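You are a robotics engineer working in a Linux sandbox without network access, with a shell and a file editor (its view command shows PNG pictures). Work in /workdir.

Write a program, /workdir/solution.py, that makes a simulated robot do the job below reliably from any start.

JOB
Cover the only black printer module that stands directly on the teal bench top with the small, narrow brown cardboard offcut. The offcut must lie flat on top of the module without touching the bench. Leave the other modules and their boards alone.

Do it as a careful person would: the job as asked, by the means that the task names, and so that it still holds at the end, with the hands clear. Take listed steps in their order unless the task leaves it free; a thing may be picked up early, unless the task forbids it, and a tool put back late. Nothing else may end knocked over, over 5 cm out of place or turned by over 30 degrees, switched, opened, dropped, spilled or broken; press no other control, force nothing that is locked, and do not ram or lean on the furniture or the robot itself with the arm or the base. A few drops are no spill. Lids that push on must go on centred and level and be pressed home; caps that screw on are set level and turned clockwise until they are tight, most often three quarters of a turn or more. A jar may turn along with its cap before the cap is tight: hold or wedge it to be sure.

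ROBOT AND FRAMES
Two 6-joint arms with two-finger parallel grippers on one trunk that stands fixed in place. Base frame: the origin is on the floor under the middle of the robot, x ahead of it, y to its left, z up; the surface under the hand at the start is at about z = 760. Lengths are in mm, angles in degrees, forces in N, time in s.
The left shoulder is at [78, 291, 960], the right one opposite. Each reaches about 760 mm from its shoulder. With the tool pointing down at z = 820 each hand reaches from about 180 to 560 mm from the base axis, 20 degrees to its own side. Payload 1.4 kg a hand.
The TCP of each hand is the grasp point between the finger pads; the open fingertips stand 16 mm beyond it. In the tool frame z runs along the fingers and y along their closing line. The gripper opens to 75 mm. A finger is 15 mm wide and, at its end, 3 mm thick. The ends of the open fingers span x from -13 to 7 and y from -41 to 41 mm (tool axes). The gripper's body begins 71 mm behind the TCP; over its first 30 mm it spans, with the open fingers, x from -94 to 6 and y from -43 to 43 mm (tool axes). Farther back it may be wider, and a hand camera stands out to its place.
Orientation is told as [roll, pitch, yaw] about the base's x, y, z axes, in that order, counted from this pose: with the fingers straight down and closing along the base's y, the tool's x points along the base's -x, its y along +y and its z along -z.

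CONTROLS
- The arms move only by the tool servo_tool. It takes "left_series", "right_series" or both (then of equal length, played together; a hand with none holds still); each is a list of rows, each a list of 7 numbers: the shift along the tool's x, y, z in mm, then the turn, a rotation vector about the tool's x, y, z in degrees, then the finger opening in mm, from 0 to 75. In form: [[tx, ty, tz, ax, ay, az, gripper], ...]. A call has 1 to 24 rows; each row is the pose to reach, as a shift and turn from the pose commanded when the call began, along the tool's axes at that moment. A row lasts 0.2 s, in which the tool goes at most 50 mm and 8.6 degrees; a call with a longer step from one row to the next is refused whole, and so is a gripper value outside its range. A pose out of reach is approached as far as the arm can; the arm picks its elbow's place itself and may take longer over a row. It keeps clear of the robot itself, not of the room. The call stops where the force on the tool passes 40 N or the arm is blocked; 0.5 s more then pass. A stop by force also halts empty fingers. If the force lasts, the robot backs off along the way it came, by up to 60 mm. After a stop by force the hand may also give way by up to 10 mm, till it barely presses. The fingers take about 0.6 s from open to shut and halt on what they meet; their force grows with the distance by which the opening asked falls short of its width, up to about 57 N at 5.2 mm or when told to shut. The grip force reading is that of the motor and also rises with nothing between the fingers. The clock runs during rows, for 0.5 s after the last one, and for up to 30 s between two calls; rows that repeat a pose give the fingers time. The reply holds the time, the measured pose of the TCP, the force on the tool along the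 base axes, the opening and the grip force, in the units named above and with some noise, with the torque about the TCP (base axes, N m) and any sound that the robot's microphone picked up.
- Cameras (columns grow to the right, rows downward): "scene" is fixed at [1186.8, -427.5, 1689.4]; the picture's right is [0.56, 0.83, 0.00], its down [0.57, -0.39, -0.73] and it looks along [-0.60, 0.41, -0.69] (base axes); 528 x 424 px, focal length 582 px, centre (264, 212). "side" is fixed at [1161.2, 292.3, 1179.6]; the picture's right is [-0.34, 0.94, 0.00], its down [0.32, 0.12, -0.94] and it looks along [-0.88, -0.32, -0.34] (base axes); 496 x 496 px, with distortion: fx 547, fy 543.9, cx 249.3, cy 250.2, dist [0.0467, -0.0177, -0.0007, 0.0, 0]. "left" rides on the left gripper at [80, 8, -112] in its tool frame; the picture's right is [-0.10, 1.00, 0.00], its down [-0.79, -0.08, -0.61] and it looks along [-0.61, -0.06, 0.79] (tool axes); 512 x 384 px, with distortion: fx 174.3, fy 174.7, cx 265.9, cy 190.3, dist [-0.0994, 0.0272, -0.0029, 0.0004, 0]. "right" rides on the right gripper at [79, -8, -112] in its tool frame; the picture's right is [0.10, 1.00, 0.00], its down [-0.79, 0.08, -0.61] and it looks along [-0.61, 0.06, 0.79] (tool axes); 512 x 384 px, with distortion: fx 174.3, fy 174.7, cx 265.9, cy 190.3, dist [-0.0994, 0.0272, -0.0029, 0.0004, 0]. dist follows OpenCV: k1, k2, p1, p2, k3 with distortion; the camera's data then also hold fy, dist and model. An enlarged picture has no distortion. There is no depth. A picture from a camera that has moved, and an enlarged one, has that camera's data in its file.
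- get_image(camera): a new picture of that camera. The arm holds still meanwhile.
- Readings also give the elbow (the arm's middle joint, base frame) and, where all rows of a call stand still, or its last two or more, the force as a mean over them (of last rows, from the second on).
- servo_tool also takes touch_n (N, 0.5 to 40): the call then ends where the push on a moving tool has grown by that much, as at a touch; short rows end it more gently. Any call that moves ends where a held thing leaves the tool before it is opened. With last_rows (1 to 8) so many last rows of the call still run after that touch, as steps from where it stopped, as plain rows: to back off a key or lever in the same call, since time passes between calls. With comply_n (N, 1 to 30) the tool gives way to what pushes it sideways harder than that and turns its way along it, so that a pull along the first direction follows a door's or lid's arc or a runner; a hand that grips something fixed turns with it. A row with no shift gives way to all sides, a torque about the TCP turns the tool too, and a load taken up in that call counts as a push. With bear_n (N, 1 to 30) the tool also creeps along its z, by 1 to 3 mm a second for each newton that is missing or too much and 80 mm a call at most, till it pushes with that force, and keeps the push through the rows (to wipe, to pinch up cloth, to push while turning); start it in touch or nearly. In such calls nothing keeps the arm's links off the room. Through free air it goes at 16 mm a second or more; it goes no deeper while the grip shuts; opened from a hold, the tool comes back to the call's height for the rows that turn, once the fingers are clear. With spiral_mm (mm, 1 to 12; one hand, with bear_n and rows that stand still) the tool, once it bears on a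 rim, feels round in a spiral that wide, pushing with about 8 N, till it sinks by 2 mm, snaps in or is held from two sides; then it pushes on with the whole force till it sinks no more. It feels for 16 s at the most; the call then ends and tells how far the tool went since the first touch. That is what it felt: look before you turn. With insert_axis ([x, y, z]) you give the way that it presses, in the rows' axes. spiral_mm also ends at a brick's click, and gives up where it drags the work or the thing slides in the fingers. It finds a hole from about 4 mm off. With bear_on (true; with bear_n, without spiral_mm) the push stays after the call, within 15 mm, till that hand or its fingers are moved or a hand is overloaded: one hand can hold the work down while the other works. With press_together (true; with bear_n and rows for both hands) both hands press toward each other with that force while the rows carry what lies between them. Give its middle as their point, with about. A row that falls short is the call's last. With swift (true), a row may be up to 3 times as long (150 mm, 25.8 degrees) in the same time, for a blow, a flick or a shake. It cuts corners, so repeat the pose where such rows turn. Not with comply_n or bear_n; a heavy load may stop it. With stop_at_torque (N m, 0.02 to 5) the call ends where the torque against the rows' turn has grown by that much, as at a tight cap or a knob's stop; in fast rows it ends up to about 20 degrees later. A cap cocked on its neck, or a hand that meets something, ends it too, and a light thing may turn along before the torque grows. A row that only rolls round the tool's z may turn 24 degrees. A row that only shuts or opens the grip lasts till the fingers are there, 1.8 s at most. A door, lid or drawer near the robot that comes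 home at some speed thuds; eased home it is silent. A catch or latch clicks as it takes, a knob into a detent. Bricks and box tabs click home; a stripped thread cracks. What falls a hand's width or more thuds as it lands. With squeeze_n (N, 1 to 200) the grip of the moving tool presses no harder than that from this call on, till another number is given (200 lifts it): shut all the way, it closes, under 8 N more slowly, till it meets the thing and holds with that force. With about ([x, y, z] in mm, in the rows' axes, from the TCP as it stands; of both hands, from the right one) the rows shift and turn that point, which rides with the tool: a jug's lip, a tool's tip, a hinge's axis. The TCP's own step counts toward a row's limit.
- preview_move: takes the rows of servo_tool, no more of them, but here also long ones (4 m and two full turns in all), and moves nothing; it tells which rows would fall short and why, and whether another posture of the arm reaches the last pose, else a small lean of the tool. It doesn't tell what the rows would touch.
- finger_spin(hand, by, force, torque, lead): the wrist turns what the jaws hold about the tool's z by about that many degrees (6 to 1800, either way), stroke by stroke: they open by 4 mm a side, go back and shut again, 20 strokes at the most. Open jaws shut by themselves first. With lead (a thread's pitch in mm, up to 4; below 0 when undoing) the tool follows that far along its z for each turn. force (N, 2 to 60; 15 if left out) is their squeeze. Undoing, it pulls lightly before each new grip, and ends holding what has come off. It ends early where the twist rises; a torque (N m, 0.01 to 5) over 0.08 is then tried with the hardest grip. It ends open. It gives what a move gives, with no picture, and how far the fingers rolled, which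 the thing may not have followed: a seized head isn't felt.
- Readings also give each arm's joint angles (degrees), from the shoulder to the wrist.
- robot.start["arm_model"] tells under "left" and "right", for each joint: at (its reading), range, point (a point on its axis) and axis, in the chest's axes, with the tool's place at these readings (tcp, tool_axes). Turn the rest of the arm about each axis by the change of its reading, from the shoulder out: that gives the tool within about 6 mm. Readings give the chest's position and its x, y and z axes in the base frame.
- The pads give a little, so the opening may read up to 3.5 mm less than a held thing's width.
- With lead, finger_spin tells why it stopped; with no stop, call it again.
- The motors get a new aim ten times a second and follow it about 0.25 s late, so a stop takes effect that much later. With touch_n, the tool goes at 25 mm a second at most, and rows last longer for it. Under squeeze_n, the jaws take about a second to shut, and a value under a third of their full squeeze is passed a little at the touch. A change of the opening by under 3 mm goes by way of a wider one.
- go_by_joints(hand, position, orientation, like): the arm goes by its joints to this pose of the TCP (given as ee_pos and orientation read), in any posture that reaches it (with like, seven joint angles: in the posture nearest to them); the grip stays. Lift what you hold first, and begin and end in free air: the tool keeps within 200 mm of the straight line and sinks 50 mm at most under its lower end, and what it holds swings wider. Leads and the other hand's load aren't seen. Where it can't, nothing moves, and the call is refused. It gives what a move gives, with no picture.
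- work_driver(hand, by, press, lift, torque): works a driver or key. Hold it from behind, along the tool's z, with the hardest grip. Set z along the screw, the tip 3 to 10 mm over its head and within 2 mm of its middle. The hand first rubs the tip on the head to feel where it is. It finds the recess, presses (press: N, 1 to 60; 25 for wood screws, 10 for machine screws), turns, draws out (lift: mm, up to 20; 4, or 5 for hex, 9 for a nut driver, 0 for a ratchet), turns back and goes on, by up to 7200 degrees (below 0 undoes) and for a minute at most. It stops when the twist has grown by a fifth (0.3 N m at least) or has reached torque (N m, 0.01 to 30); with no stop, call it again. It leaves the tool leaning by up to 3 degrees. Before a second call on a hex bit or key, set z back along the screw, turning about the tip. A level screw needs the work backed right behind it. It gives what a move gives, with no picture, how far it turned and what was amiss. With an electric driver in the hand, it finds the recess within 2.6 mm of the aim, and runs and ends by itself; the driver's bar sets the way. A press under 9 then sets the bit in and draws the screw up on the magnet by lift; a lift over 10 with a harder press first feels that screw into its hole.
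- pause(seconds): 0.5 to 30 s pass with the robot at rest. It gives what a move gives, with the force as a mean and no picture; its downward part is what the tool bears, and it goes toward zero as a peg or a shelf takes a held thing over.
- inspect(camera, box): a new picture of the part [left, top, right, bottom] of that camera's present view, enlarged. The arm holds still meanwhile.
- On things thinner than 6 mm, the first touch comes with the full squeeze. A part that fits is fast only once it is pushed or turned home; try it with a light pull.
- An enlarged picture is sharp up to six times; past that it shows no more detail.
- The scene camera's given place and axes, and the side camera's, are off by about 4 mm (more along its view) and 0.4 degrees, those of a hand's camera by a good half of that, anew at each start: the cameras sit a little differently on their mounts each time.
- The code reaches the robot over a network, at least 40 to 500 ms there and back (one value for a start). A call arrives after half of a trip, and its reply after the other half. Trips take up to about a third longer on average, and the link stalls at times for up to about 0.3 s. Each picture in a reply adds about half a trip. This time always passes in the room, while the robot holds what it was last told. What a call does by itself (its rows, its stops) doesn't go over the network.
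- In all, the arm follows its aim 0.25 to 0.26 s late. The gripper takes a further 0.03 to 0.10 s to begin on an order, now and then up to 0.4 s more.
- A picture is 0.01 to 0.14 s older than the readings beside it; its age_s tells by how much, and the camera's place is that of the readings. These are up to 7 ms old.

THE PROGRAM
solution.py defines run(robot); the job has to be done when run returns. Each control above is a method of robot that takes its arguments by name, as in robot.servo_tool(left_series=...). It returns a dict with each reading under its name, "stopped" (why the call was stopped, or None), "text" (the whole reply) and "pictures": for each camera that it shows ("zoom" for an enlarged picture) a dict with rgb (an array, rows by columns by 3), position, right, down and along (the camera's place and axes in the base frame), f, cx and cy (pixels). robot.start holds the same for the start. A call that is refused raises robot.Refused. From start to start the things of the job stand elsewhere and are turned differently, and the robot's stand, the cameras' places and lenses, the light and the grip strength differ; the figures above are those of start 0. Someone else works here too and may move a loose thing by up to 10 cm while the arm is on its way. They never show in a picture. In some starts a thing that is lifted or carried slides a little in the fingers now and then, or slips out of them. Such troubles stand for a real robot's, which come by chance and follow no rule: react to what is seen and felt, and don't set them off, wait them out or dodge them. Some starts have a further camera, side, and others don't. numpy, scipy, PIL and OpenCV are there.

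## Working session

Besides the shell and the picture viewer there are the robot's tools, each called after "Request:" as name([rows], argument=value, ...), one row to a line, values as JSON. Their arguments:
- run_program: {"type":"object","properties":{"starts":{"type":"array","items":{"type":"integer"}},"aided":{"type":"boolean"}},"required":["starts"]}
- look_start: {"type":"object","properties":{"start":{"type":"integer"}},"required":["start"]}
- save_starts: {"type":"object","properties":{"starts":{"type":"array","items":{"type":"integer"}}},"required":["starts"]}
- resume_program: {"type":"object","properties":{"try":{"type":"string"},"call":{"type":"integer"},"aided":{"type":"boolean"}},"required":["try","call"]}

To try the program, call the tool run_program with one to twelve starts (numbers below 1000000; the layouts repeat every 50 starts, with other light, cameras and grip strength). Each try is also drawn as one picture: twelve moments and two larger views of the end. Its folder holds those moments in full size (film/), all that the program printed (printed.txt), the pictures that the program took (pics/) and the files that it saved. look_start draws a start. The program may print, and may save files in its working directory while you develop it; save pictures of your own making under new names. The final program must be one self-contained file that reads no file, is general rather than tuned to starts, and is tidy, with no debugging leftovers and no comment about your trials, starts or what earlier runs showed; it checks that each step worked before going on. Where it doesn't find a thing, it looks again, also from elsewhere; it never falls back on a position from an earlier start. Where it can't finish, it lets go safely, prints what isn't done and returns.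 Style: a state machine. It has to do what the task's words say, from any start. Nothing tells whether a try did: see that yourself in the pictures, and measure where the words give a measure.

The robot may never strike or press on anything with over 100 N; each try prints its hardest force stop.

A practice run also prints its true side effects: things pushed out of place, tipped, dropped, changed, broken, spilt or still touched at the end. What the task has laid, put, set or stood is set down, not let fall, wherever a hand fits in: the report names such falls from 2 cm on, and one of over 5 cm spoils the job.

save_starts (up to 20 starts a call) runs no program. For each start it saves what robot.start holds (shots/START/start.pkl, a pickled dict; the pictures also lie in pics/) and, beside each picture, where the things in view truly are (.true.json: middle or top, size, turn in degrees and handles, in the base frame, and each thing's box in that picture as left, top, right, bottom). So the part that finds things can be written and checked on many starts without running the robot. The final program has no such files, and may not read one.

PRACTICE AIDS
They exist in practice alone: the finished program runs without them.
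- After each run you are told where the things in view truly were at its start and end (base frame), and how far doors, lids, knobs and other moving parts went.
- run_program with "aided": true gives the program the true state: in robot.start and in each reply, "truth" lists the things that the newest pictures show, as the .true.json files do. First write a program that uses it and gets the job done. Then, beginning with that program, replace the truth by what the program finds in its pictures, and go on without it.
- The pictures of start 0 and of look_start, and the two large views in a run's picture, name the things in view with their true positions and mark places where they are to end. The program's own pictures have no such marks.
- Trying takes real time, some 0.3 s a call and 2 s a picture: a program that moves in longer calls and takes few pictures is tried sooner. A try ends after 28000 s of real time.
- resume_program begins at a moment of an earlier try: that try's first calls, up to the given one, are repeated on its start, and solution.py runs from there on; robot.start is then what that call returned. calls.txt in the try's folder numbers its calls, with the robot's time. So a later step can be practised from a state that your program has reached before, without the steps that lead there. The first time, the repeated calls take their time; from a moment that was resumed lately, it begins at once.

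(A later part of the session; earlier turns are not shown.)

View /workdir/dev/m.png

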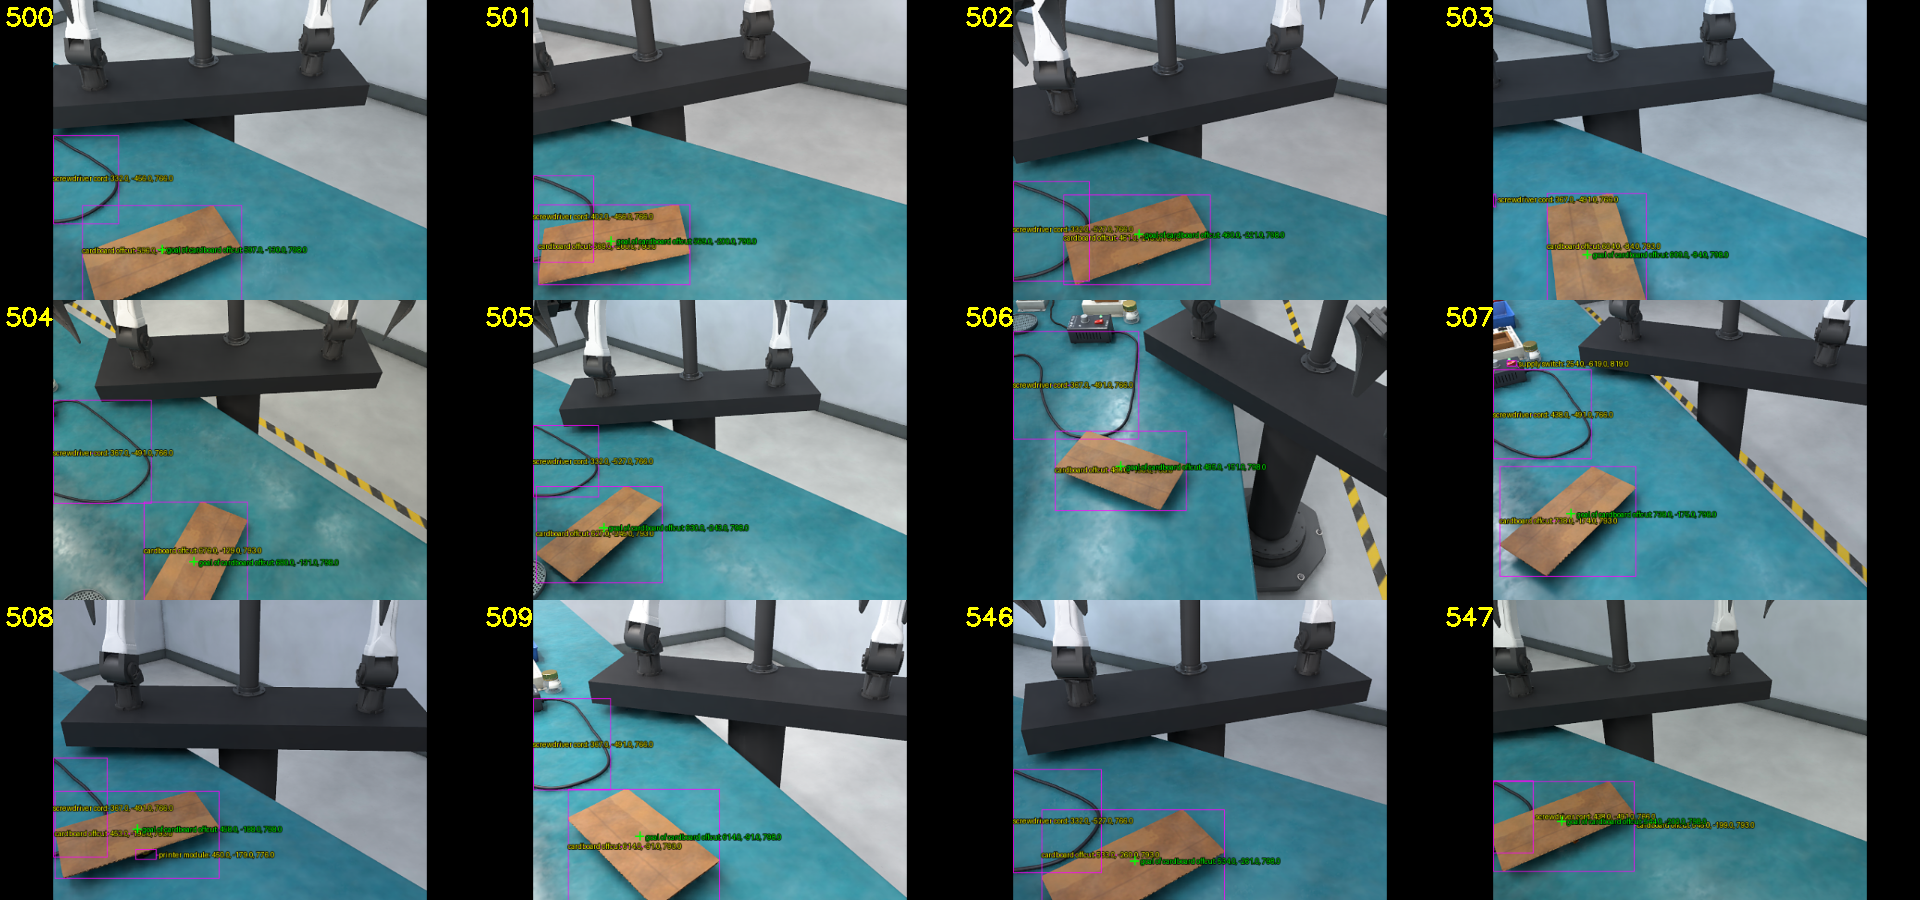

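Request:
run_program(starts=[510,511,512,513,514,515,516,517,518,519,520,521])

```text
start 510: the program ran to its end; ended at 190 s after 118 calls; force stops 0; side effects: none; picture: runs/037_start510/film.png
truly, at the start (base frame, mm): cardboard offcut middle [460.0, 120.0, 761.0], turned 160.0 degrees; printer module middle [606.0, -165.0, 776.0], turned -102.0 degrees; screwdriver cord middle [367.0, -421.0, 766.0]; small module board middle [616.0, -167.0, 761.0], turned -102.0 degrees; direction switch middle [597.0, -498.0, 780.0], slid to -0.0 (shut 0.0, open 8.0); supply switch middle [183.0, -548.0, 819.0], turned to 11.0 degrees (shut -11.0, open 11.0); electric screwdriver middle [635.0, -492.0, 779.0], turned -39.0 degrees; screwdriver speed dial middle [206.0, -588.0, 824.0], turned to 50.0 degrees (shut -50.0, open 50.0); screwdriver power supply middle [198.0, -580.0, 787.0], turned -135.0 degrees
truly, at the end (base frame, mm): cardboard offcut middle [596.0, -163.0, 793.0], turned 121.0 degrees; printer module middle [606.0, -165.0, 776.0], turned -102.0 degrees; screwdriver cord middle [367.0, -421.0, 766.0]; supply switch middle [183.0, -548.0, 819.0], turned to 11.0 degrees (shut -11.0, open 11.0); screwdriver speed dial middle [206.0, -588.0, 824.0], turned to 50.0 degrees (shut -50.0, open 50.0)
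truly, parts that move: direction switch slides from 0 (shut) to 8 (open) mm: -0 at the start, -0 to -0 on the way, -0 at the end; supply switch turns from -11 (shut) to 11 (open) degrees: 11 at the start, 11 to 11 on the way, 11 at the end; screwdriver speed dial turns from -50 (shut) to 50 (open) degrees: 50 at the start, 50 to 50 on the way, 50 at the end; start lever turns from 0 (shut) to 5 (open) degrees: -0 at the start, -0 to -0 on the way, -0 at the end
The offcut lies flat on the module.

start 511: the program ran to its end; ended at 143 s after 105 calls; force stops 0; side effects: none; picture: runs/037_start511/film.png
truly, at the start (base frame, mm): cardboard offcut middle [494.0, 110.0, 761.0], turned -30.0 degrees; printer module middle [536.0, -202.0, 776.0], turned -147.0 degrees; small module board middle [542.0, -211.0, 761.0], turned -147.0 degrees; screwdriver cord middle [402.0, -456.0, 766.0]
truly, at the end (base frame, mm): cardboard offcut middle [526.0, -194.0, 793.0], turned -61.0 degrees; printer module middle [536.0, -202.0, 776.0], turned -147.0 degrees; screwdriver cord middle [402.0, -456.0, 766.0]; supply switch middle [219.0, -584.0, 819.0], turned to 11.0 degrees (shut -11.0, open 11.0); small module board middle [542.0, -211.0, 761.0], turned -147.0 degrees; screwdriver speed dial middle [242.0, -624.0, 824.0], turned to 50.0 degrees (shut -50.0, open 50.0)
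truly, parts that move: supply switch turns from -11 (shut) to 11 (open) degrees: 11 at the start, 11 to 11 on the way, 11 at the end; screwdriver speed dial turns from -50 (shut) to 50 (open) degrees: 50 at the start, 50 to 50 on the way, 50 at the end
The offcut lies flat on the module.

start 512: the program ran to its end; ended at 191 s after 137 calls; force stops 0; side effects: none; picture: runs/037_start512/film.png
truly, at the start (base frame, mm): cardboard offcut middle [692.0, 214.0, 761.0], turned 35.0 degrees; printer module middle [725.0, -255.0, 776.0], turned -146.0 degrees; screwdriver cord middle [438.0, -491.0, 766.0]
truly, at the end (base frame, mm): cardboard offcut middle [719.0, -245.0, 793.0], turned -5.0 degrees; printer module middle [725.0, -255.0, 776.0], turned -146.0 degrees; screwdriver cord middle [438.0, -491.0, 766.0]; supply switch middle [254.0, -619.0, 819.0], turned to 11.0 degrees (shut -11.0, open 11.0)
truly, parts that move: supply switch turns from -11 (shut) to 11 (open) degrees: 11 at the start, 11 to 11 on the way, 11 at the end; screwdriver bit turns from 0 (shut) to 360 (open) degrees: 0 at the start, 0 to 0 on the way, 0 at the end; start lever turns from 0 (shut) to 5 (open) degrees: -0 at the start, -0 to -0 on the way, -0 at the end
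The offcut lies flat on the module.

start 513: the program ran to its end; ended at 111 s after 106 calls; force stops 0; side effects: none; picture: runs/037_start513/film.png
truly, at the start (base frame, mm): cardboard offcut middle [593.0, 165.0, 761.0], turned -87.0 degrees; printer module middle [548.0, -148.0, 776.0], turned -21.0 degrees; small module board middle [552.0, -138.0, 761.0], turned -21.0 degrees; screwdriver cord middle [367.0, -491.0, 766.0]
truly, at the end (base frame, mm): cardboard offcut middle [545.0, -159.0, 793.0], turned -104.0 degrees; printer module middle [548.0, -148.0, 776.0], turned -21.0 degrees; screwdriver cord middle [367.0, -491.0, 766.0]
The offcut lies flat on the module.

start 514: the program ran to its end; ended at 189 s after 163 calls; force stops 0; side effects: none; picture: runs/037_start514/film.png
truly, at the start (base frame, mm): cardboard offcut middle [376.0, 107.0, 761.0], turned -152.0 degrees; printer module middle [578.0, -51.0, 776.0], turned 142.0 degrees; screwdriver cord middle [332.0, -456.0, 766.0]
truly, at the end (base frame, mm): cardboard offcut middle [587.0, -39.0, 793.0], turned 118.0 degrees; printer module middle [578.0, -51.0, 776.0], turned 142.0 degrees; screwdriver cord middle [332.0, -456.0, 766.0]; supply switch middle [148.0, -584.0, 819.0], turned to 11.0 degrees (shut -11.0, open 11.0)
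truly, parts that move: supply switch turns from -11 (shut) to 11 (open) degrees: 11 at the start, 11 to 11 on the way, 11 at the end
The offcut lies flat on the module.

start 515: the program ran to its end; ended at 133 s after 132 calls; force stops 0; side effects: none; picture: runs/037_start515/film.png
truly, at the start (base frame, mm): cardboard offcut middle [513.0, 55.0, 761.0], turned -14.0 degrees; printer module middle [590.0, -287.0, 776.0], turned -139.0 degrees; screwdriver cord middle [402.0, -527.0, 766.0]
truly, at the end (base frame, mm): cardboard offcut middle [584.0, -278.0, 793.0], turned -30.0 degrees; printer module middle [590.0, -287.0, 776.0], turned -139.0 degrees; screwdriver cord middle [402.0, -527.0, 766.0]
truly, parts that move: screwdriver bit turns from 0 (shut) to 360 (open) degrees: 0 at the start, 0 to 0 on the way, 0 at the end; start lever turns from 0 (shut) to 5 (open) degrees: -0 at the start, -0 to -0 on the way, -0 at the end
The offcut lies flat on the module.

start 516: the program ran to its end; ended at 113 s after 116 calls; force stops 0; side effects: none; picture: runs/037_start516/film.png
truly, at the start (base frame, mm): cardboard offcut middle [576.0, 168.0, 761.0], turned -179.0 degrees; printer module middle [717.0, -179.0, 776.0], turned -43.0 degrees; screwdriver cord middle [402.0, -456.0, 766.0]; small module board middle [724.0, -172.0, 761.0], turned -43.0 degrees
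truly, at the end (base frame, mm): cardboard offcut middle [709.0, -189.0, 793.0], turned 149.0 degrees; printer module middle [717.0, -179.0, 776.0], turned -43.0 degrees; screwdriver cord middle [402.0, -456.0, 766.0]; supply switch middle [219.0, -584.0, 819.0], turned to 11.0 degrees (shut -11.0, open 11.0); screwdriver speed dial middle [242.0, -624.0, 824.0], turned to 50.0 degrees (shut -50.0, open 50.0)
truly, parts that move: supply switch turns from -11 (shut) to 11 (open) degrees: 11 at the start, 11 to 11 on the way, 11 at the end; screwdriver speed dial turns from -50 (shut) to 50 (open) degrees: 50 at the start, 50 to 50 on the way, 50 at the end; start lever turns from 0 (shut) to 5 (open) degrees: -0 at the start, -0 to -0 on the way, -0 at the end
The offcut lies flat on the module.

start 517: the program ran to its end; ended at 214 s after 153 calls; force stops 0; side effects: none; picture: runs/037_start517/film.png
truly, at the start (base frame, mm): cardboard offcut middle [534.0, 81.0, 761.0], turned -118.0 degrees; printer module middle [614.0, -213.0, 776.0], turned -132.0 degrees; screwdriver cord middle [402.0, -456.0, 766.0]; small module board middle [622.0, -220.0, 761.0], turned -132.0 degrees
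truly, at the end (base frame, mm): cardboard offcut middle [604.0, -206.0, 793.0], turned -93.0 degrees; printer module middle [614.0, -213.0, 776.0], turned -132.0 degrees; screwdriver cord middle [402.0, -456.0, 766.0]; supply switch middle [219.0, -584.0, 819.0], turned to 11.0 degrees (shut -11.0, open 11.0); screwdriver speed dial middle [242.0, -624.0, 824.0], turned to 50.0 degrees (shut -50.0, open 50.0)
truly, parts that move: supply switch turns from -11 (shut) to 11 (open) degrees: 11 at the start, 11 to 11 on the way, 11 at the end; screwdriver speed dial turns from -50 (shut) to 50 (open) degrees: 50 at the start, 50 to 50 on the way, 50 at the end; direction switch slides from 0 (shut) to 8 (open) mm: -0 at the start, -0 to -0 on the way, -0 at the end; start lever turns from 0 (shut) to 5 (open) degrees: -0 at the start, -0 to -0 on the way, -0 at the end
The offcut lies flat on the module.

start 518: the program ran to its end; ended at 127 s after 128 calls; force stops 0; side effects: none; picture: runs/037_start518/film.png
truly, at the start (base frame, mm): cardboard offcut middle [630.0, 87.0, 761.0], turned -153.0 degrees; printer module middle [624.0, -191.0, 776.0], turned 179.0 degrees; screwdriver cord middle [367.0, -491.0, 766.0]
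truly, at the end (base frame, mm): cardboard offcut middle [625.0, -179.0, 793.0], turned 146.0 degrees; printer module middle [624.0, -191.0, 776.0], turned 179.0 degrees; screwdriver cord middle [367.0, -491.0, 766.0]
truly, parts that move: screwdriver bit turns from 0 (shut) to 360 (open) degrees: 0 at the start, 0 to 0 on the way, 0 at the end
The offcut lies flat on the module.

start 519: the program ran to its end; ended at 144 s after 137 calls; force stops 0; side effects: none; picture: runs/037_start519/film.png
truly, at the start (base frame, mm): cardboard offcut middle [620.0, 241.0, 761.0], turned -47.0 degrees; printer module middle [521.0, -194.0, 776.0], turned 141.0 degrees; screwdriver cord middle [402.0, -456.0, 766.0]
truly, at the end (base frame, mm): cardboard offcut middle [530.0, -181.0, 793.0], turned -50.0 degrees; printer module middle [521.0, -194.0, 776.0], turned 141.0 degrees; screwdriver cord middle [402.0, -456.0, 766.0]; supply switch middle [219.0, -584.0, 819.0], turned to 11.0 degrees (shut -11.0, open 11.0); screwdriver speed dial middle [242.0, -624.0, 824.0], turned to 50.0 degrees (shut -50.0, open 50.0)
truly, parts that move: supply switch turns from -11 (shut) to 11 (open) degrees: 11 at the start, 11 to 11 on the way, 11 at the end; screwdriver speed dial turns from -50 (shut) to 50 (open) degrees: 50 at the start, 50 to 50 on the way, 50 at the end
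The offcut lies flat on the module.

start 520: the program ran to its end; ended at 161 s after 170 calls; force stops 0; side effects: none; picture: runs/037_start520/film.png
truly, at the start (base frame, mm): cardboard offcut middle [527.0, 181.0, 761.0], turned -117.0 degrees; printer module middle [534.0, -187.0, 776.0], turned -94.0 degrees; small module board middle [544.0, -188.0, 761.0], turned -94.0 degrees; screwdriver cord middle [367.0, -491.0, 766.0]
truly, at the end (base frame, mm): cardboard offcut middle [522.0, -188.0, 793.0], turned -125.0 degrees; printer module middle [534.0, -187.0, 776.0], turned -94.0 degrees; screwdriver cord middle [367.0, -491.0, 766.0]
The offcut lies flat on the module.

start 521: the program ran to its end; ended at 143 s after 114 calls; force stops 0; side effects: none; picture: runs/037_start521/film.png
truly, at the start (base frame, mm): cardboard offcut middle [496.0, 126.0, 761.0], turned 135.0 degrees; printer module middle [564.0, -118.0, 776.0], turned -126.0 degrees; small module board middle [572.0, -124.0, 761.0], turned -126.0 degrees; screwdriver cord middle [332.0, -527.0, 766.0]
truly, at the end (base frame, mm): cardboard offcut middle [554.0, -110.0, 793.0], turned 109.0 degrees; printer module middle [564.0, -118.0, 776.0], turned -126.0 degrees; screwdriver cord middle [332.0, -527.0, 766.0]
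The offcut lies flat on the module.
```

Request:
run_program(starts=[522,523,524,525,526,527,528,529,530,531,532,533])

```text
start 522: the program ran to its end; ended at 143 s after 146 calls; force stops 0; side effects: none; picture: runs/038_start522/film.png
truly, at the start (base frame, mm): cardboard offcut middle [525.0, 11.0, 761.0], turned -114.0 degrees; printer module middle [631.0, -208.0, 776.0], turned -81.0 degrees; small module board middle [641.0, -207.0, 761.0], turned -82.0 degrees; screwdriver cord middle [367.0, -562.0, 766.0]
truly, at the end (base frame, mm): cardboard offcut middle [619.0, -209.0, 793.0], turned -92.0 degrees; printer module middle [631.0, -208.0, 776.0], turned -82.0 degrees; screwdriver cord middle [367.0, -562.0, 766.0]
The offcut lies flat on the module.

start 523: the program ran to its end; ended at 162 s after 150 calls; force stops 0; side effects: none; picture: runs/038_start523/film.png
truly, at the start (base frame, mm): cardboard offcut middle [455.0, 99.0, 761.0], turned 37.0 degrees; printer module middle [567.0, -128.0, 776.0], turned 33.0 degrees; screwdriver cord middle [367.0, -421.0, 766.0]
truly, at the end (base frame, mm): cardboard offcut middle [573.0, -138.0, 793.0], turned -56.0 degrees; printer module middle [567.0, -128.0, 776.0], turned 33.0 degrees; screwdriver cord middle [367.0, -421.0, 766.0]; supply switch middle [183.0, -548.0, 819.0], turned to 11.0 degrees (shut -11.0, open 11.0); screwdriver speed dial middle [206.0, -588.0, 824.0], turned to 50.0 degrees (shut -50.0, open 50.0); screwdriver power supply middle [198.0, -580.0, 787.0], turned -135.0 degrees
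truly, parts that move: supply switch turns from -11 (shut) to 11 (open) degrees: 11 at the start, 11 to 11 on the way, 11 at the end; screwdriver speed dial turns from -50 (shut) to 50 (open) degrees: 50 at the start, 50 to 50 on the way, 50 at the end
The offcut lies flat on the module.

start 524: the program ran to its end; ended at 206 s after 177 calls; force stops 0; side effects: none; picture: runs/038_start524/film.png
truly, at the start (base frame, mm): cardboard offcut middle [524.0, 224.0, 761.0], turned -124.0 degrees; printer module middle [464.0, -225.0, 776.0], turned -46.0 degrees; small module board middle [471.0, -218.0, 761.0], turned -46.0 degrees; screwdriver cord middle [332.0, -456.0, 766.0]
truly, at the end (base frame, mm): cardboard offcut middle [457.0, -238.0, 793.0], turned -128.0 degrees; printer module middle [464.0, -225.0, 776.0], turned -46.0 degrees; screwdriver cord middle [332.0, -456.0, 766.0]; small module board middle [471.0, -218.0, 761.0], turned -46.0 degrees
truly, parts that move: supply switch turns from -11 (shut) to 11 (open) degrees: 11 at the start, 11 to 11 on the way, 11 at the end
The offcut lies flat on the module.

start 525: the program ran to its end; ended at 156 s after 120 calls; force stops 0; side effects: none; picture: runs/038_start525/film.png
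truly, at the start (base frame, mm): cardboard offcut middle [448.0, 62.0, 761.0], turned -25.0 degrees; printer module middle [542.0, -275.0, 776.0], turned -75.0 degrees; small module board middle [552.0, -273.0, 761.0], turned -75.0 degrees; screwdriver cord middle [332.0, -527.0, 766.0]; electric screwdriver middle [599.0, -598.0, 779.0], turned -39.0 degrees; supply switch middle [148.0, -654.0, 819.0], turned to 11.0 degrees (shut -11.0, open 11.0); screw tray middle [737.0, -406.0, 767.0], turned -135.0 degrees
truly, at the end (base frame, mm): cardboard offcut middle [529.0, -279.0, 793.0], turned -52.0 degrees; printer module middle [542.0, -275.0, 776.0], turned -75.0 degrees; screwdriver cord middle [332.0, -527.0, 766.0]; small module board middle [552.0, -273.0, 761.0], turned -75.0 degrees
truly, parts that move: supply switch turns from -11 (shut) to 11 (open) degrees: 11 at the start, 11 to 11 on the way, 11 at the end; screwdriver bit turns from 0 (shut) to 360 (open) degrees: 0 at the start, 0 to 0 on the way, 0 at the end; start lever turns from 0 (shut) to 5 (open) degrees: -0 at the start, -0 to -0 on the way, -0 at the end
The offcut lies flat on the module.

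start 526: the program ran to its end; ended at 122 s after 111 calls; force stops 0; side effects: none; picture: runs/038_start526/film.png
truly, at the start (base frame, mm): cardboard offcut middle [548.0, 166.0, 761.0], turned 156.0 degrees; printer module middle [645.0, -202.0, 776.0], turned -75.0 degrees; screwdriver cord middle [402.0, -456.0, 766.0]; small module board middle [655.0, -200.0, 761.0], turned -75.0 degrees
truly, at the end (base frame, mm): cardboard offcut middle [631.0, -209.0, 793.0], turned 134.0 degrees; printer module middle [645.0, -202.0, 776.0], turned -75.0 degrees; screwdriver cord middle [402.0, -456.0, 766.0]; supply switch middle [219.0, -584.0, 819.0], turned to 11.0 degrees (shut -11.0, open 11.0); screwdriver speed dial middle [242.0, -624.0, 824.0], turned to 50.0 degrees (shut -50.0, open 50.0)
truly, parts that move: supply switch turns from -11 (shut) to 11 (open) degrees: 11 at the start, 11 to 11 on the way, 11 at the end; screwdriver speed dial turns from -50 (shut) to 50 (open) degrees: 50 at the start, 50 to 50 on the way, 50 at the end; start lever turns from 0 (shut) to 5 (open) degrees: -0 at the start, -0 to -0 on the way, -0 at the end; direction switch slides from 0 (shut) to 8 (open) mm: -0 at the start, -0 to -0 on the way, -0 at the end
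The offcut lies flat on the module.

start 527: the program ran to its end; ended at 125 s after 106 calls; force stops 0; side effects: none; picture: runs/038_start527/film.png
truly, at the start (base frame, mm): cardboard offcut middle [528.0, 139.0, 761.0], turned 90.0 degrees; printer module middle [602.0, -142.0, 776.0], turned -161.0 degrees; small module board middle [606.0, -151.0, 761.0], turned -161.0 degrees; screwdriver cord middle [367.0, -491.0, 766.0]
truly, at the end (base frame, mm): cardboard offcut middle [596.0, -130.0, 793.0], turned 65.0 degrees; printer module middle [602.0, -142.0, 776.0], turned -161.0 degrees; screwdriver cord middle [367.0, -491.0, 766.0]
The offcut lies flat on the module.

start 528: the program ran to its end; ended at 113 s after 132 calls; force stops 0; side effects: none; picture: runs/038_start528/film.png
truly, at the start (base frame, mm): cardboard offcut middle [493.0, 107.0, 761.0], turned -84.0 degrees; printer module middle [716.0, -39.0, 776.0], turned -96.0 degrees; screwdriver cord middle [402.0, -456.0, 766.0]
truly, at the end (base frame, mm): cardboard offcut middle [700.0, -36.0, 793.0], turned -85.0 degrees; printer module middle [716.0, -39.0, 776.0], turned -96.0 degrees; screwdriver cord middle [402.0, -456.0, 766.0]; supply switch middle [219.0, -584.0, 819.0], turned to 11.0 degrees (shut -11.0, open 11.0); screwdriver speed dial middle [242.0, -624.0, 824.0], turned to 50.0 degrees (shut -50.0, open 50.0)
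truly, parts that move: supply switch turns from -11 (shut) to 11 (open) degrees: 11 at the start, 11 to 11 on the way, 11 at the end; screwdriver speed dial turns from -50 (shut) to 50 (open) degrees: 50 at the start, 50 to 50 on the way, 50 at the end; direction switch slides from 0 (shut) to 8 (open) mm: -0 at the start, -0 to -0 on the way, -0 at the end
The offcut lies flat on the module.

start 529: the program ran to its end; ended at 124 s after 140 calls; force stops 0; side effects: none; picture: runs/038_start529/film.png
truly, at the start (base frame, mm): cardboard offcut middle [424.0, 135.0, 761.0], turned 68.0 degrees; printer module middle [623.0, 32.0, 776.0], turned -52.0 degrees; small module board middle [631.0, 39.0, 761.0], turned -52.0 degrees; screwdriver cord middle [367.0, -420.0, 766.0]
truly, at the end (base frame, mm): cardboard offcut middle [613.0, 26.0, 793.0], turned 74.0 degrees; printer module middle [623.0, 32.0, 776.0], turned -52.0 degrees; screwdriver cord middle [367.0, -420.0, 766.0]; supply switch middle [184.0, -548.0, 819.0], turned to 11.0 degrees (shut -11.0, open 11.0); screwdriver speed dial middle [207.0, -588.0, 824.0], turned to 50.0 degrees (shut -50.0, open 50.0)
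truly, parts that move: supply switch turns from -11 (shut) to 11 (open) degrees: 11 at the start, 11 to 11 on the way, 11 at the end; screwdriver speed dial turns from -50 (shut) to 50 (open) degrees: 50 at the start, 50 to 50 on the way, 50 at the end
The offcut lies flat on the module.

start 530: the program ran to its end; ended at 155 s after 127 calls; force stops 0; side effects: none; picture: runs/038_start530/film.png
truly, at the start (base frame, mm): cardboard offcut middle [503.0, 47.0, 761.0], turned -9.0 degrees; printer module middle [669.0, -276.0, 776.0], turned 74.0 degrees; screwdriver cord middle [402.0, -527.0, 766.0]; small module board middle [659.0, -273.0, 761.0], turned 74.0 degrees; supply switch middle [219.0, -654.0, 819.0], turned to 11.0 degrees (shut -11.0, open 11.0)
truly, at the end (base frame, mm): cardboard offcut middle [679.0, -281.0, 793.0], turned -38.0 degrees; printer module middle [669.0, -276.0, 776.0], turned 74.0 degrees; screwdriver cord middle [402.0, -527.0, 766.0]
truly, parts that move: supply switch turns from -11 (shut) to 11 (open) degrees: 11 at the start, 11 to 11 on the way, 11 at the end; start lever turns from 0 (shut) to 5 (open) degrees: -0 at the start, -0 to -0 on the way, -0 at the end
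The offcut lies flat on the module.

start 531: the program ran to its end; ended at 177 s after 122 calls; force stops 0; side effects: none; picture: runs/038_start531/film.png
truly, at the start (base frame, mm): cardboard offcut middle [665.0, 136.0, 761.0], turned 48.0 degrees; printer module middle [597.0, -111.0, 776.0], turned 132.0 degrees; screwdriver cord middle [402.0, -456.0, 766.0]
truly, at the end (base frame, mm): cardboard offcut middle [606.0, -100.0, 793.0], turned -28.0 degrees; printer module middle [597.0, -111.0, 776.0], turned 132.0 degrees; screwdriver cord middle [402.0, -456.0, 766.0]; supply switch middle [219.0, -584.0, 819.0], turned to 11.0 degrees (shut -11.0, open 11.0); screwdriver speed dial middle [242.0, -624.0, 824.0], turned to 50.0 degrees (shut -50.0, open 50.0)
truly, parts that move: supply switch turns from -11 (shut) to 11 (open) degrees: 11 at the start, 11 to 11 on the way, 11 at the end; screwdriver speed dial turns from -50 (shut) to 50 (open) degrees: 50 at the start, 50 to 50 on the way, 50 at the end
The offcut lies flat on the module.

start 532: the program ran to its end; ended at 122 s after 105 calls; force stops 0; side effects: none; picture: runs/038_start532/film.png
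truly, at the start (base frame, mm): cardboard offcut middle [606.0, 148.0, 761.0], turned 97.0 degrees; printer module middle [622.0, -286.0, 776.0], turned -62.0 degrees; small module board middle [632.0, -282.0, 761.0], turned -62.0 degrees; screwdriver cord middle [402.0, -527.0, 766.0]
truly, at the end (base frame, mm): cardboard offcut middle [610.0, -296.0, 793.0], turned 90.0 degrees; printer module middle [622.0, -286.0, 776.0], turned -62.0 degrees; screwdriver cord middle [402.0, -527.0, 766.0]
truly, parts that move: start lever turns from 0 (shut) to 5 (open) degrees: -0 at the start, -0 to -0 on the way, -0 at the end; direction switch slides from 0 (shut) to 8 (open) mm: -0 at the start, -0 to -0 on the way, -0 at the end; screwdriver bit turns from 0 (shut) to 360 (open) degrees: 0 at the start, 0 to 0 on the way, 0 at the end
The offcut lies flat on the module.

start 533: the program ran to its end; ended at 151 s after 144 calls; force stops 0; side effects: none; picture: runs/038_start533/film.png
truly, at the start (base frame, mm): cardboard offcut middle [506.0, 75.0, 761.0], turned -161.0 degrees; printer module middle [615.0, -120.0, 776.0], turned -108.0 degrees; small module board middle [625.0, -124.0, 761.0], turned -108.0 degrees; screwdriver cord middle [438.0, -491.0, 766.0]
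truly, at the end (base frame, mm): cardboard offcut middle [601.0, -115.0, 793.0], turned 153.0 degrees; printer module middle [615.0, -120.0, 776.0], turned -108.0 degrees; screwdriver cord middle [438.0, -491.0, 766.0]; supply switch middle [254.0, -619.0, 819.0], turned to 11.0 degrees (shut -11.0, open 11.0)
truly, parts that move: supply switch turns from -11 (shut) to 11 (open) degrees: 11 at the start, 11 to 11 on the way, 11 at the end
The offcut lies flat on the module.
```

Request:
run_program(starts=[534,535,536,537,538,539,540,541,542,543,544,545])

```text
start 534: the program ran to its end; ended at 159 s after 161 calls; force stops 0; side effects: none; picture: runs/039_start534/film.png
truly, at the start (base frame, mm): cardboard offcut middle [491.0, 113.0, 761.0], turned 60.0 degrees; printer module middle [688.0, -122.0, 776.0], turned -111.0 degrees; screwdriver cord middle [367.0, -491.0, 766.0]
truly, at the end (base frame, mm): cardboard offcut middle [676.0, -116.0, 793.0], turned 91.0 degrees; printer module middle [688.0, -122.0, 776.0], turned -111.0 degrees; screwdriver cord middle [367.0, -491.0, 766.0]
The offcut lies flat on the module.

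start 535: the program ran to its end; ended at 136 s after 143 calls; force stops 0; side effects: none; picture: runs/039_start535/film.png
truly, at the start (base frame, mm): cardboard offcut middle [587.0, 208.0, 761.0], turned 47.0 degrees; printer module middle [545.0, -117.0, 776.0], turned 97.0 degrees; small module board middle [535.0, -119.0, 761.0], turned 97.0 degrees; screwdriver cord middle [367.0, -491.0, 766.0]
truly, at the end (base frame, mm): cardboard offcut middle [558.0, -117.0, 793.0], turned -29.0 degrees; printer module middle [545.0, -117.0, 776.0], turned 97.0 degrees; screwdriver cord middle [367.0, -491.0, 766.0]
The offcut lies flat on the module.

start 536: the program ran to its end; ended at 202 s after 146 calls; force stops 0; side effects: none; picture: runs/039_start536/film.png
truly, at the start (base frame, mm): cardboard offcut middle [472.0, 97.0, 761.0], turned -176.0 degrees; printer module middle [568.0, -178.0, 776.0], turned 127.0 degrees; screwdriver cord middle [402.0, -456.0, 766.0]
truly, at the end (base frame, mm): cardboard offcut middle [579.0, -167.0, 793.0], turned 143.0 degrees; printer module middle [568.0, -178.0, 776.0], turned 127.0 degrees; screwdriver cord middle [402.0, -456.0, 766.0]; supply switch middle [219.0, -584.0, 819.0], turned to 11.0 degrees (shut -11.0, open 11.0); screwdriver speed dial middle [242.0, -624.0, 824.0], turned to 50.0 degrees (shut -50.0, open 50.0)
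truly, parts that move: supply switch turns from -11 (shut) to 11 (open) degrees: 11 at the start, 11 to 11 on the way, 11 at the end; screwdriver speed dial turns from -50 (shut) to 50 (open) degrees: 50 at the start, 50 to 50 on the way, 50 at the end
The offcut lies flat on the module.

start 537: the program ran to its end; ended at 123 s after 110 calls; force stops 0; side effects: none; picture: runs/039_start537/film.png
truly, at the start (base frame, mm): cardboard offcut middle [598.0, 215.0, 761.0], turned -60.0 degrees; printer module middle [527.0, -178.0, 776.0], turned 111.0 degrees; screwdriver cord middle [367.0, -421.0, 766.0]
truly, at the end (base frame, mm): cardboard offcut middle [537.0, -176.0, 793.0], turned -102.0 degrees; printer module middle [527.0, -178.0, 776.0], turned 111.0 degrees; screwdriver cord middle [367.0, -421.0, 766.0]; supply switch middle [183.0, -548.0, 819.0], turned to 11.0 degrees (shut -11.0, open 11.0); screwdriver speed dial middle [206.0, -588.0, 824.0], turned to 50.0 degrees (shut -50.0, open 50.0); screwdriver power supply middle [198.0, -580.0, 787.0], turned -135.0 degrees
truly, parts that move: supply switch turns from -11 (shut) to 11 (open) degrees: 11 at the start, 11 to 11 on the way, 11 at the end; screwdriver speed dial turns from -50 (shut) to 50 (open) degrees: 50 at the start, 50 to 50 on the way, 50 at the end; start lever turns from 0 (shut) to 5 (open) degrees: -0 at the start, -0 to -0 on the way, -0 at the end; screwdriver bit turns from 0 (shut) to 360 (open) degrees: 0 at the start, 0 to 0 on the way, 0 at the end
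The offcut lies flat on the module.

start 538: the program ran to its end; ended at 180 s after 147 calls; force stops 0; side effects: none; picture: runs/039_start538/film.png
truly, at the start (base frame, mm): cardboard offcut middle [463.0, 17.0, 761.0], turned 124.0 degrees; printer module middle [590.0, -299.0, 776.0], turned 80.0 degrees; small module board middle [580.0, -297.0, 761.0], turned 80.0 degrees; screwdriver cord middle [402.0, -527.0, 766.0]
truly, at the end (base frame, mm): cardboard offcut middle [601.0, -303.0, 793.0], turned 147.0 degrees; printer module middle [590.0, -299.0, 776.0], turned 80.0 degrees; screwdriver cord middle [402.0, -527.0, 766.0]
truly, parts that move: screwdriver bit turns from 0 (shut) to 360 (open) degrees: 0 at the start, 0 to 0 on the way, 0 at the end; start lever turns from 0 (shut) to 5 (open) degrees: -0 at the start, -0 to -0 on the way, -0 at the end
The offcut lies flat on the module.

start 539: the program ran to its end; ended at 140 s after 110 calls; force stops 0; side effects: none; picture: runs/039_start539/film.png
truly, at the start (base frame, mm): cardboard offcut middle [518.0, 136.0, 761.0], turned -64.0 degrees; printer module middle [410.0, -223.0, 776.0], turned 66.0 degrees; small module board middle [401.0, -219.0, 761.0], turned 66.0 degrees; screwdriver cord middle [332.0, -527.0, 766.0]; screwdriver bit middle [692.0, -483.0, 771.0], turned to 0.0 degrees (shut 0.0, open 360.0); screw tray middle [737.0, -406.0, 767.0], turned -135.0 degrees
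truly, at the end (base frame, mm): cardboard offcut middle [424.0, -228.0, 793.0], turned -78.0 degrees; printer module middle [410.0, -223.0, 776.0], turned 66.0 degrees; screwdriver cord middle [332.0, -527.0, 766.0]
truly, parts that move: screwdriver bit turns from 0 (shut) to 360 (open) degrees: 0 at the start, 0 to 0 on the way, 0 at the end
The offcut lies flat on the module.

start 540: the program ran to its end; ended at 158 s after 133 calls; force stops 0; side effects: none; picture: runs/039_start540/film.png
truly, at the start (base frame, mm): cardboard offcut middle [593.0, 155.0, 761.0], turned 13.0 degrees; printer module middle [500.0, -240.0, 776.0], turned 93.0 degrees; screwdriver cord middle [402.0, -527.0, 766.0]
truly, at the end (base frame, mm): cardboard offcut middle [512.0, -239.0, 793.0], turned -41.0 degrees; printer module middle [500.0, -240.0, 776.0], turned 93.0 degrees; screwdriver cord middle [402.0, -527.0, 766.0]
The offcut lies flat on the module.

start 541: the program ran to its end; ended at 159 s after 146 calls; force stops 0; side effects: none; picture: runs/039_start541/film.png
truly, at the start (base frame, mm): cardboard offcut middle [508.0, 154.0, 761.0], turned 64.0 degrees; printer module middle [629.0, -247.0, 776.0], turned 167.0 degrees; screwdriver cord middle [402.0, -456.0, 766.0]; small module board middle [626.0, -257.0, 761.0], turned 167.0 degrees; supply switch middle [219.0, -584.0, 819.0], turned to 11.0 degrees (shut -11.0, open 11.0)
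truly, at the end (base frame, mm): cardboard offcut middle [630.0, -236.0, 793.0], turned 91.0 degrees; printer module middle [629.0, -247.0, 776.0], turned 167.0 degrees; screwdriver cord middle [402.0, -456.0, 766.0]; supply switch middle [219.0, -584.0, 819.0], turned to 11.0 degrees (shut -11.0, open 11.0); screwdriver speed dial middle [242.0, -624.0, 824.0], turned to 50.0 degrees (shut -50.0, open 50.0)
truly, parts that move: supply switch turns from -11 (shut) to 11 (open) degrees: 11 at the start, 11 to 11 on the way, 11 at the end; screwdriver speed dial turns from -50 (shut) to 50 (open) degrees: 50 at the start, 50 to 50 on the way, 50 at the end; screwdriver bit turns from 0 (shut) to 360 (open) degrees: 0 at the start, 0 to 0 on the way, 0 at the end; start lever turns from 0 (shut) to 5 (open) degrees: -0 at the start, -0 to -0 on the way, -0 at the end
The offcut lies flat on the module.

start 542: the program ran to its end; ended at 257 s after 208 calls; force stops 0; side effects: none; picture: runs/039_start542/film.png
truly, at the start (base frame, mm): cardboard offcut middle [552.0, 228.0, 761.0], turned -137.0 degrees; printer module middle [679.0, -86.0, 776.0], turned -77.0 degrees
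truly, at the end (base frame, mm): cardboard offcut middle [670.0, -87.0, 793.0], turned 152.0 degrees; printer module middle [679.0, -86.0, 776.0], turned -77.0 degrees; screwdriver cord middle [402.0, -456.0, 766.0]; supply switch middle [219.0, -584.0, 819.0], turned to 11.0 degrees (shut -11.0, open 11.0); screwdriver speed dial middle [242.0, -624.0, 824.0], turned to 50.0 degrees (shut -50.0, open 50.0)
truly, parts that move: supply switch turns from -11 (shut) to 11 (open) degrees: 11 at the start, 11 to 11 on the way, 11 at the end; screwdriver speed dial turns from -50 (shut) to 50 (open) degrees: 50 at the start, 50 to 50 on the way, 50 at the end
The offcut lies flat on the module.

start 543: the program ran to its end; ended at 136 s after 137 calls; force stops 0; side effects: none; picture: runs/039_start543/film.png
truly, at the start (base frame, mm): cardboard offcut middle [622.0, 76.0, 761.0], turned -6.0 degrees; printer module middle [613.0, -209.0, 776.0], turned 125.0 degrees; small module board middle [605.0, -214.0, 761.0], turned 125.0 degrees; screwdriver cord middle [402.0, -527.0, 766.0]
truly, at the end (base frame, mm): cardboard offcut middle [622.0, -204.0, 793.0], turned -22.0 degrees; printer module middle [613.0, -209.0, 776.0], turned 125.0 degrees; screwdriver cord middle [402.0, -527.0, 766.0]
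The offcut lies flat on the module.

start 544: the program ran to its end; ended at 169 s after 161 calls; force stops 0; side effects: none; picture: runs/039_start544/film.png
truly, at the start (base frame, mm): cardboard offcut middle [551.0, 222.0, 761.0], turned 37.0 degrees; printer module middle [624.0, -128.0, 776.0], turned 103.0 degrees; small module board middle [614.0, -130.0, 761.0], turned 103.0 degrees; screwdriver cord middle [367.0, -491.0, 766.0]
truly, at the end (base frame, mm): cardboard offcut middle [636.0, -126.0, 793.0], turned -23.0 degrees; printer module middle [624.0, -128.0, 776.0], turned 103.0 degrees; screwdriver cord middle [367.0, -491.0, 766.0]
truly, parts that move: screwdriver bit turns from 0 (shut) to 360 (open) degrees: 0 at the start, 0 to 0 on the way, 0 at the end
The offcut lies flat on the module.

start 545: the program ran to its end; ended at 146 s after 158 calls; force stops 0; side effects: none; picture: runs/039_start545/film.png
truly, at the start (base frame, mm): cardboard offcut middle [408.0, 98.0, 761.0], turned 160.0 degrees; printer module middle [515.0, -242.0, 776.0], turned 72.0 degrees; small module board middle [505.0, -238.0, 761.0], turned 72.0 degrees; screwdriver cord middle [332.0, -456.0, 766.0]; supply switch middle [148.0, -584.0, 819.0], turned to 11.0 degrees (shut -11.0, open 11.0); screwdriver speed dial middle [171.0, -624.0, 824.0], turned to 50.0 degrees (shut -50.0, open 50.0); electric screwdriver middle [599.0, -527.0, 779.0], turned -39.0 degrees; screwdriver power supply middle [163.0, -615.0, 787.0], turned -135.0 degrees
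truly, at the end (base frame, mm): cardboard offcut middle [526.0, -248.0, 793.0], turned 122.0 degrees; printer module middle [515.0, -242.0, 776.0], turned 72.0 degrees; screwdriver cord middle [332.0, -456.0, 766.0]; supply switch middle [148.0, -584.0, 819.0], turned to 11.0 degrees (shut -11.0, open 11.0)
truly, parts that move: supply switch turns from -11 (shut) to 11 (open) degrees: 11 at the start, 11 to 11 on the way, 11 at the end; screwdriver speed dial turns from -50 (shut) to 50 (open) degrees: 50 at the start, 50 to 50 on the way, 50 at the end; start lever turns from 0 (shut) to 5 (open) degrees: -0 at the start, -0 to -0 on the way, -0 at the end; screwdriver bit turns from 0 (shut) to 360 (open) degrees: 0 at the start, 0 to 0 on the way, 0 at the end
The offcut lies flat on the module.
```

Request:
run_program(starts=[548,549])

```text
start 548: the program ran to its end; ended at 165 s after 122 calls; force stops 0; side effects: none; picture: runs/040_start548/film.png
truly, at the start (base frame, mm): cardboard offcut middle [550.0, 21.0, 761.0], turned 162.0 degrees; printer module middle [673.0, -215.0, 776.0], turned 130.0 degrees; screwdriver cord middle [367.0, -491.0, 766.0]; supply switch middle [183.0, -619.0, 819.0], turned to 11.0 degrees (shut -11.0, open 11.0)
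truly, at the end (base frame, mm): cardboard offcut middle [683.0, -208.0, 793.0], turned 160.0 degrees; printer module middle [673.0, -215.0, 776.0], turned 130.0 degrees; screwdriver cord middle [367.0, -491.0, 766.0]
truly, parts that move: supply switch turns from -11 (shut) to 11 (open) degrees: 11 at the start, 11 to 11 on the way, 11 at the end; start lever turns from 0 (shut) to 5 (open) degrees: -0 at the start, -0 to -0 on the way, -0 at the end; screwdriver bit turns from 0 (shut) to 360 (open) degrees: 0 at the start, 0 to 0 on the way, 0 at the end; direction switch slides from 0 (shut) to 8 (open) mm: -0 at the start, -0 to -0 on the way, -0 at the end
The offcut lies flat on the module.

start 549: the program ran to its end; ended at 126 s after 125 calls; force stops 0; side effects: none; picture: runs/040_start549/film.png
truly, at the start (base frame, mm): cardboard offcut middle [544.0, 111.0, 761.0], turned -107.0 degrees; printer module middle [665.0, -105.0, 776.0], turned 79.0 degrees; small module board middle [655.0, -103.0, 761.0], turned 79.0 degrees; screwdriver cord middle [402.0, -527.0, 766.0]
truly, at the end (base frame, mm): cardboard offcut middle [678.0, -106.0, 793.0], turned -98.0 degrees; printer module middle [665.0, -105.0, 776.0], turned 79.0 degrees; screwdriver cord middle [402.0, -527.0, 766.0]
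The offcut lies flat on the module.
```

```bash
cd /workdir && cmp solution.py dev/bak/final_b.py && echo same && wc -l solution.py && python3 -m py_compile solution.py && grep -n -i -E "open\(|pickle|truth|start [0-9]|trial|debug|TODO|imwrite|\.save" solution.py; cd dev && cat ends.py && python3 ends.py 040
```

```text
same
1446 solution.py
import sys,glob,cv2,numpy as np
ims=[]
for d in sorted(glob.glob(f'/workdir/runs/{sys.argv[1]}_*')):
    im=cv2.imread(sorted(glob.glob(d+'/film/*.png'))[-1]) if len(sys.argv)>2 else cv2.imread(d+'/film.png')[600:,:640]
    im=cv2.resize(im,(480,300)); cv2.putText(im,d.split('start')[1],(5,25),0,.8,(0,255,255),2); ims.append(im)
while len(ims)%4: ims.append(ims[0]*0)
cv2.imwrite('/workdir/dev/m.png',np.vstack([np.hstack(ims[k:k+4]) for k in range(0,len(ims),4)]))
```

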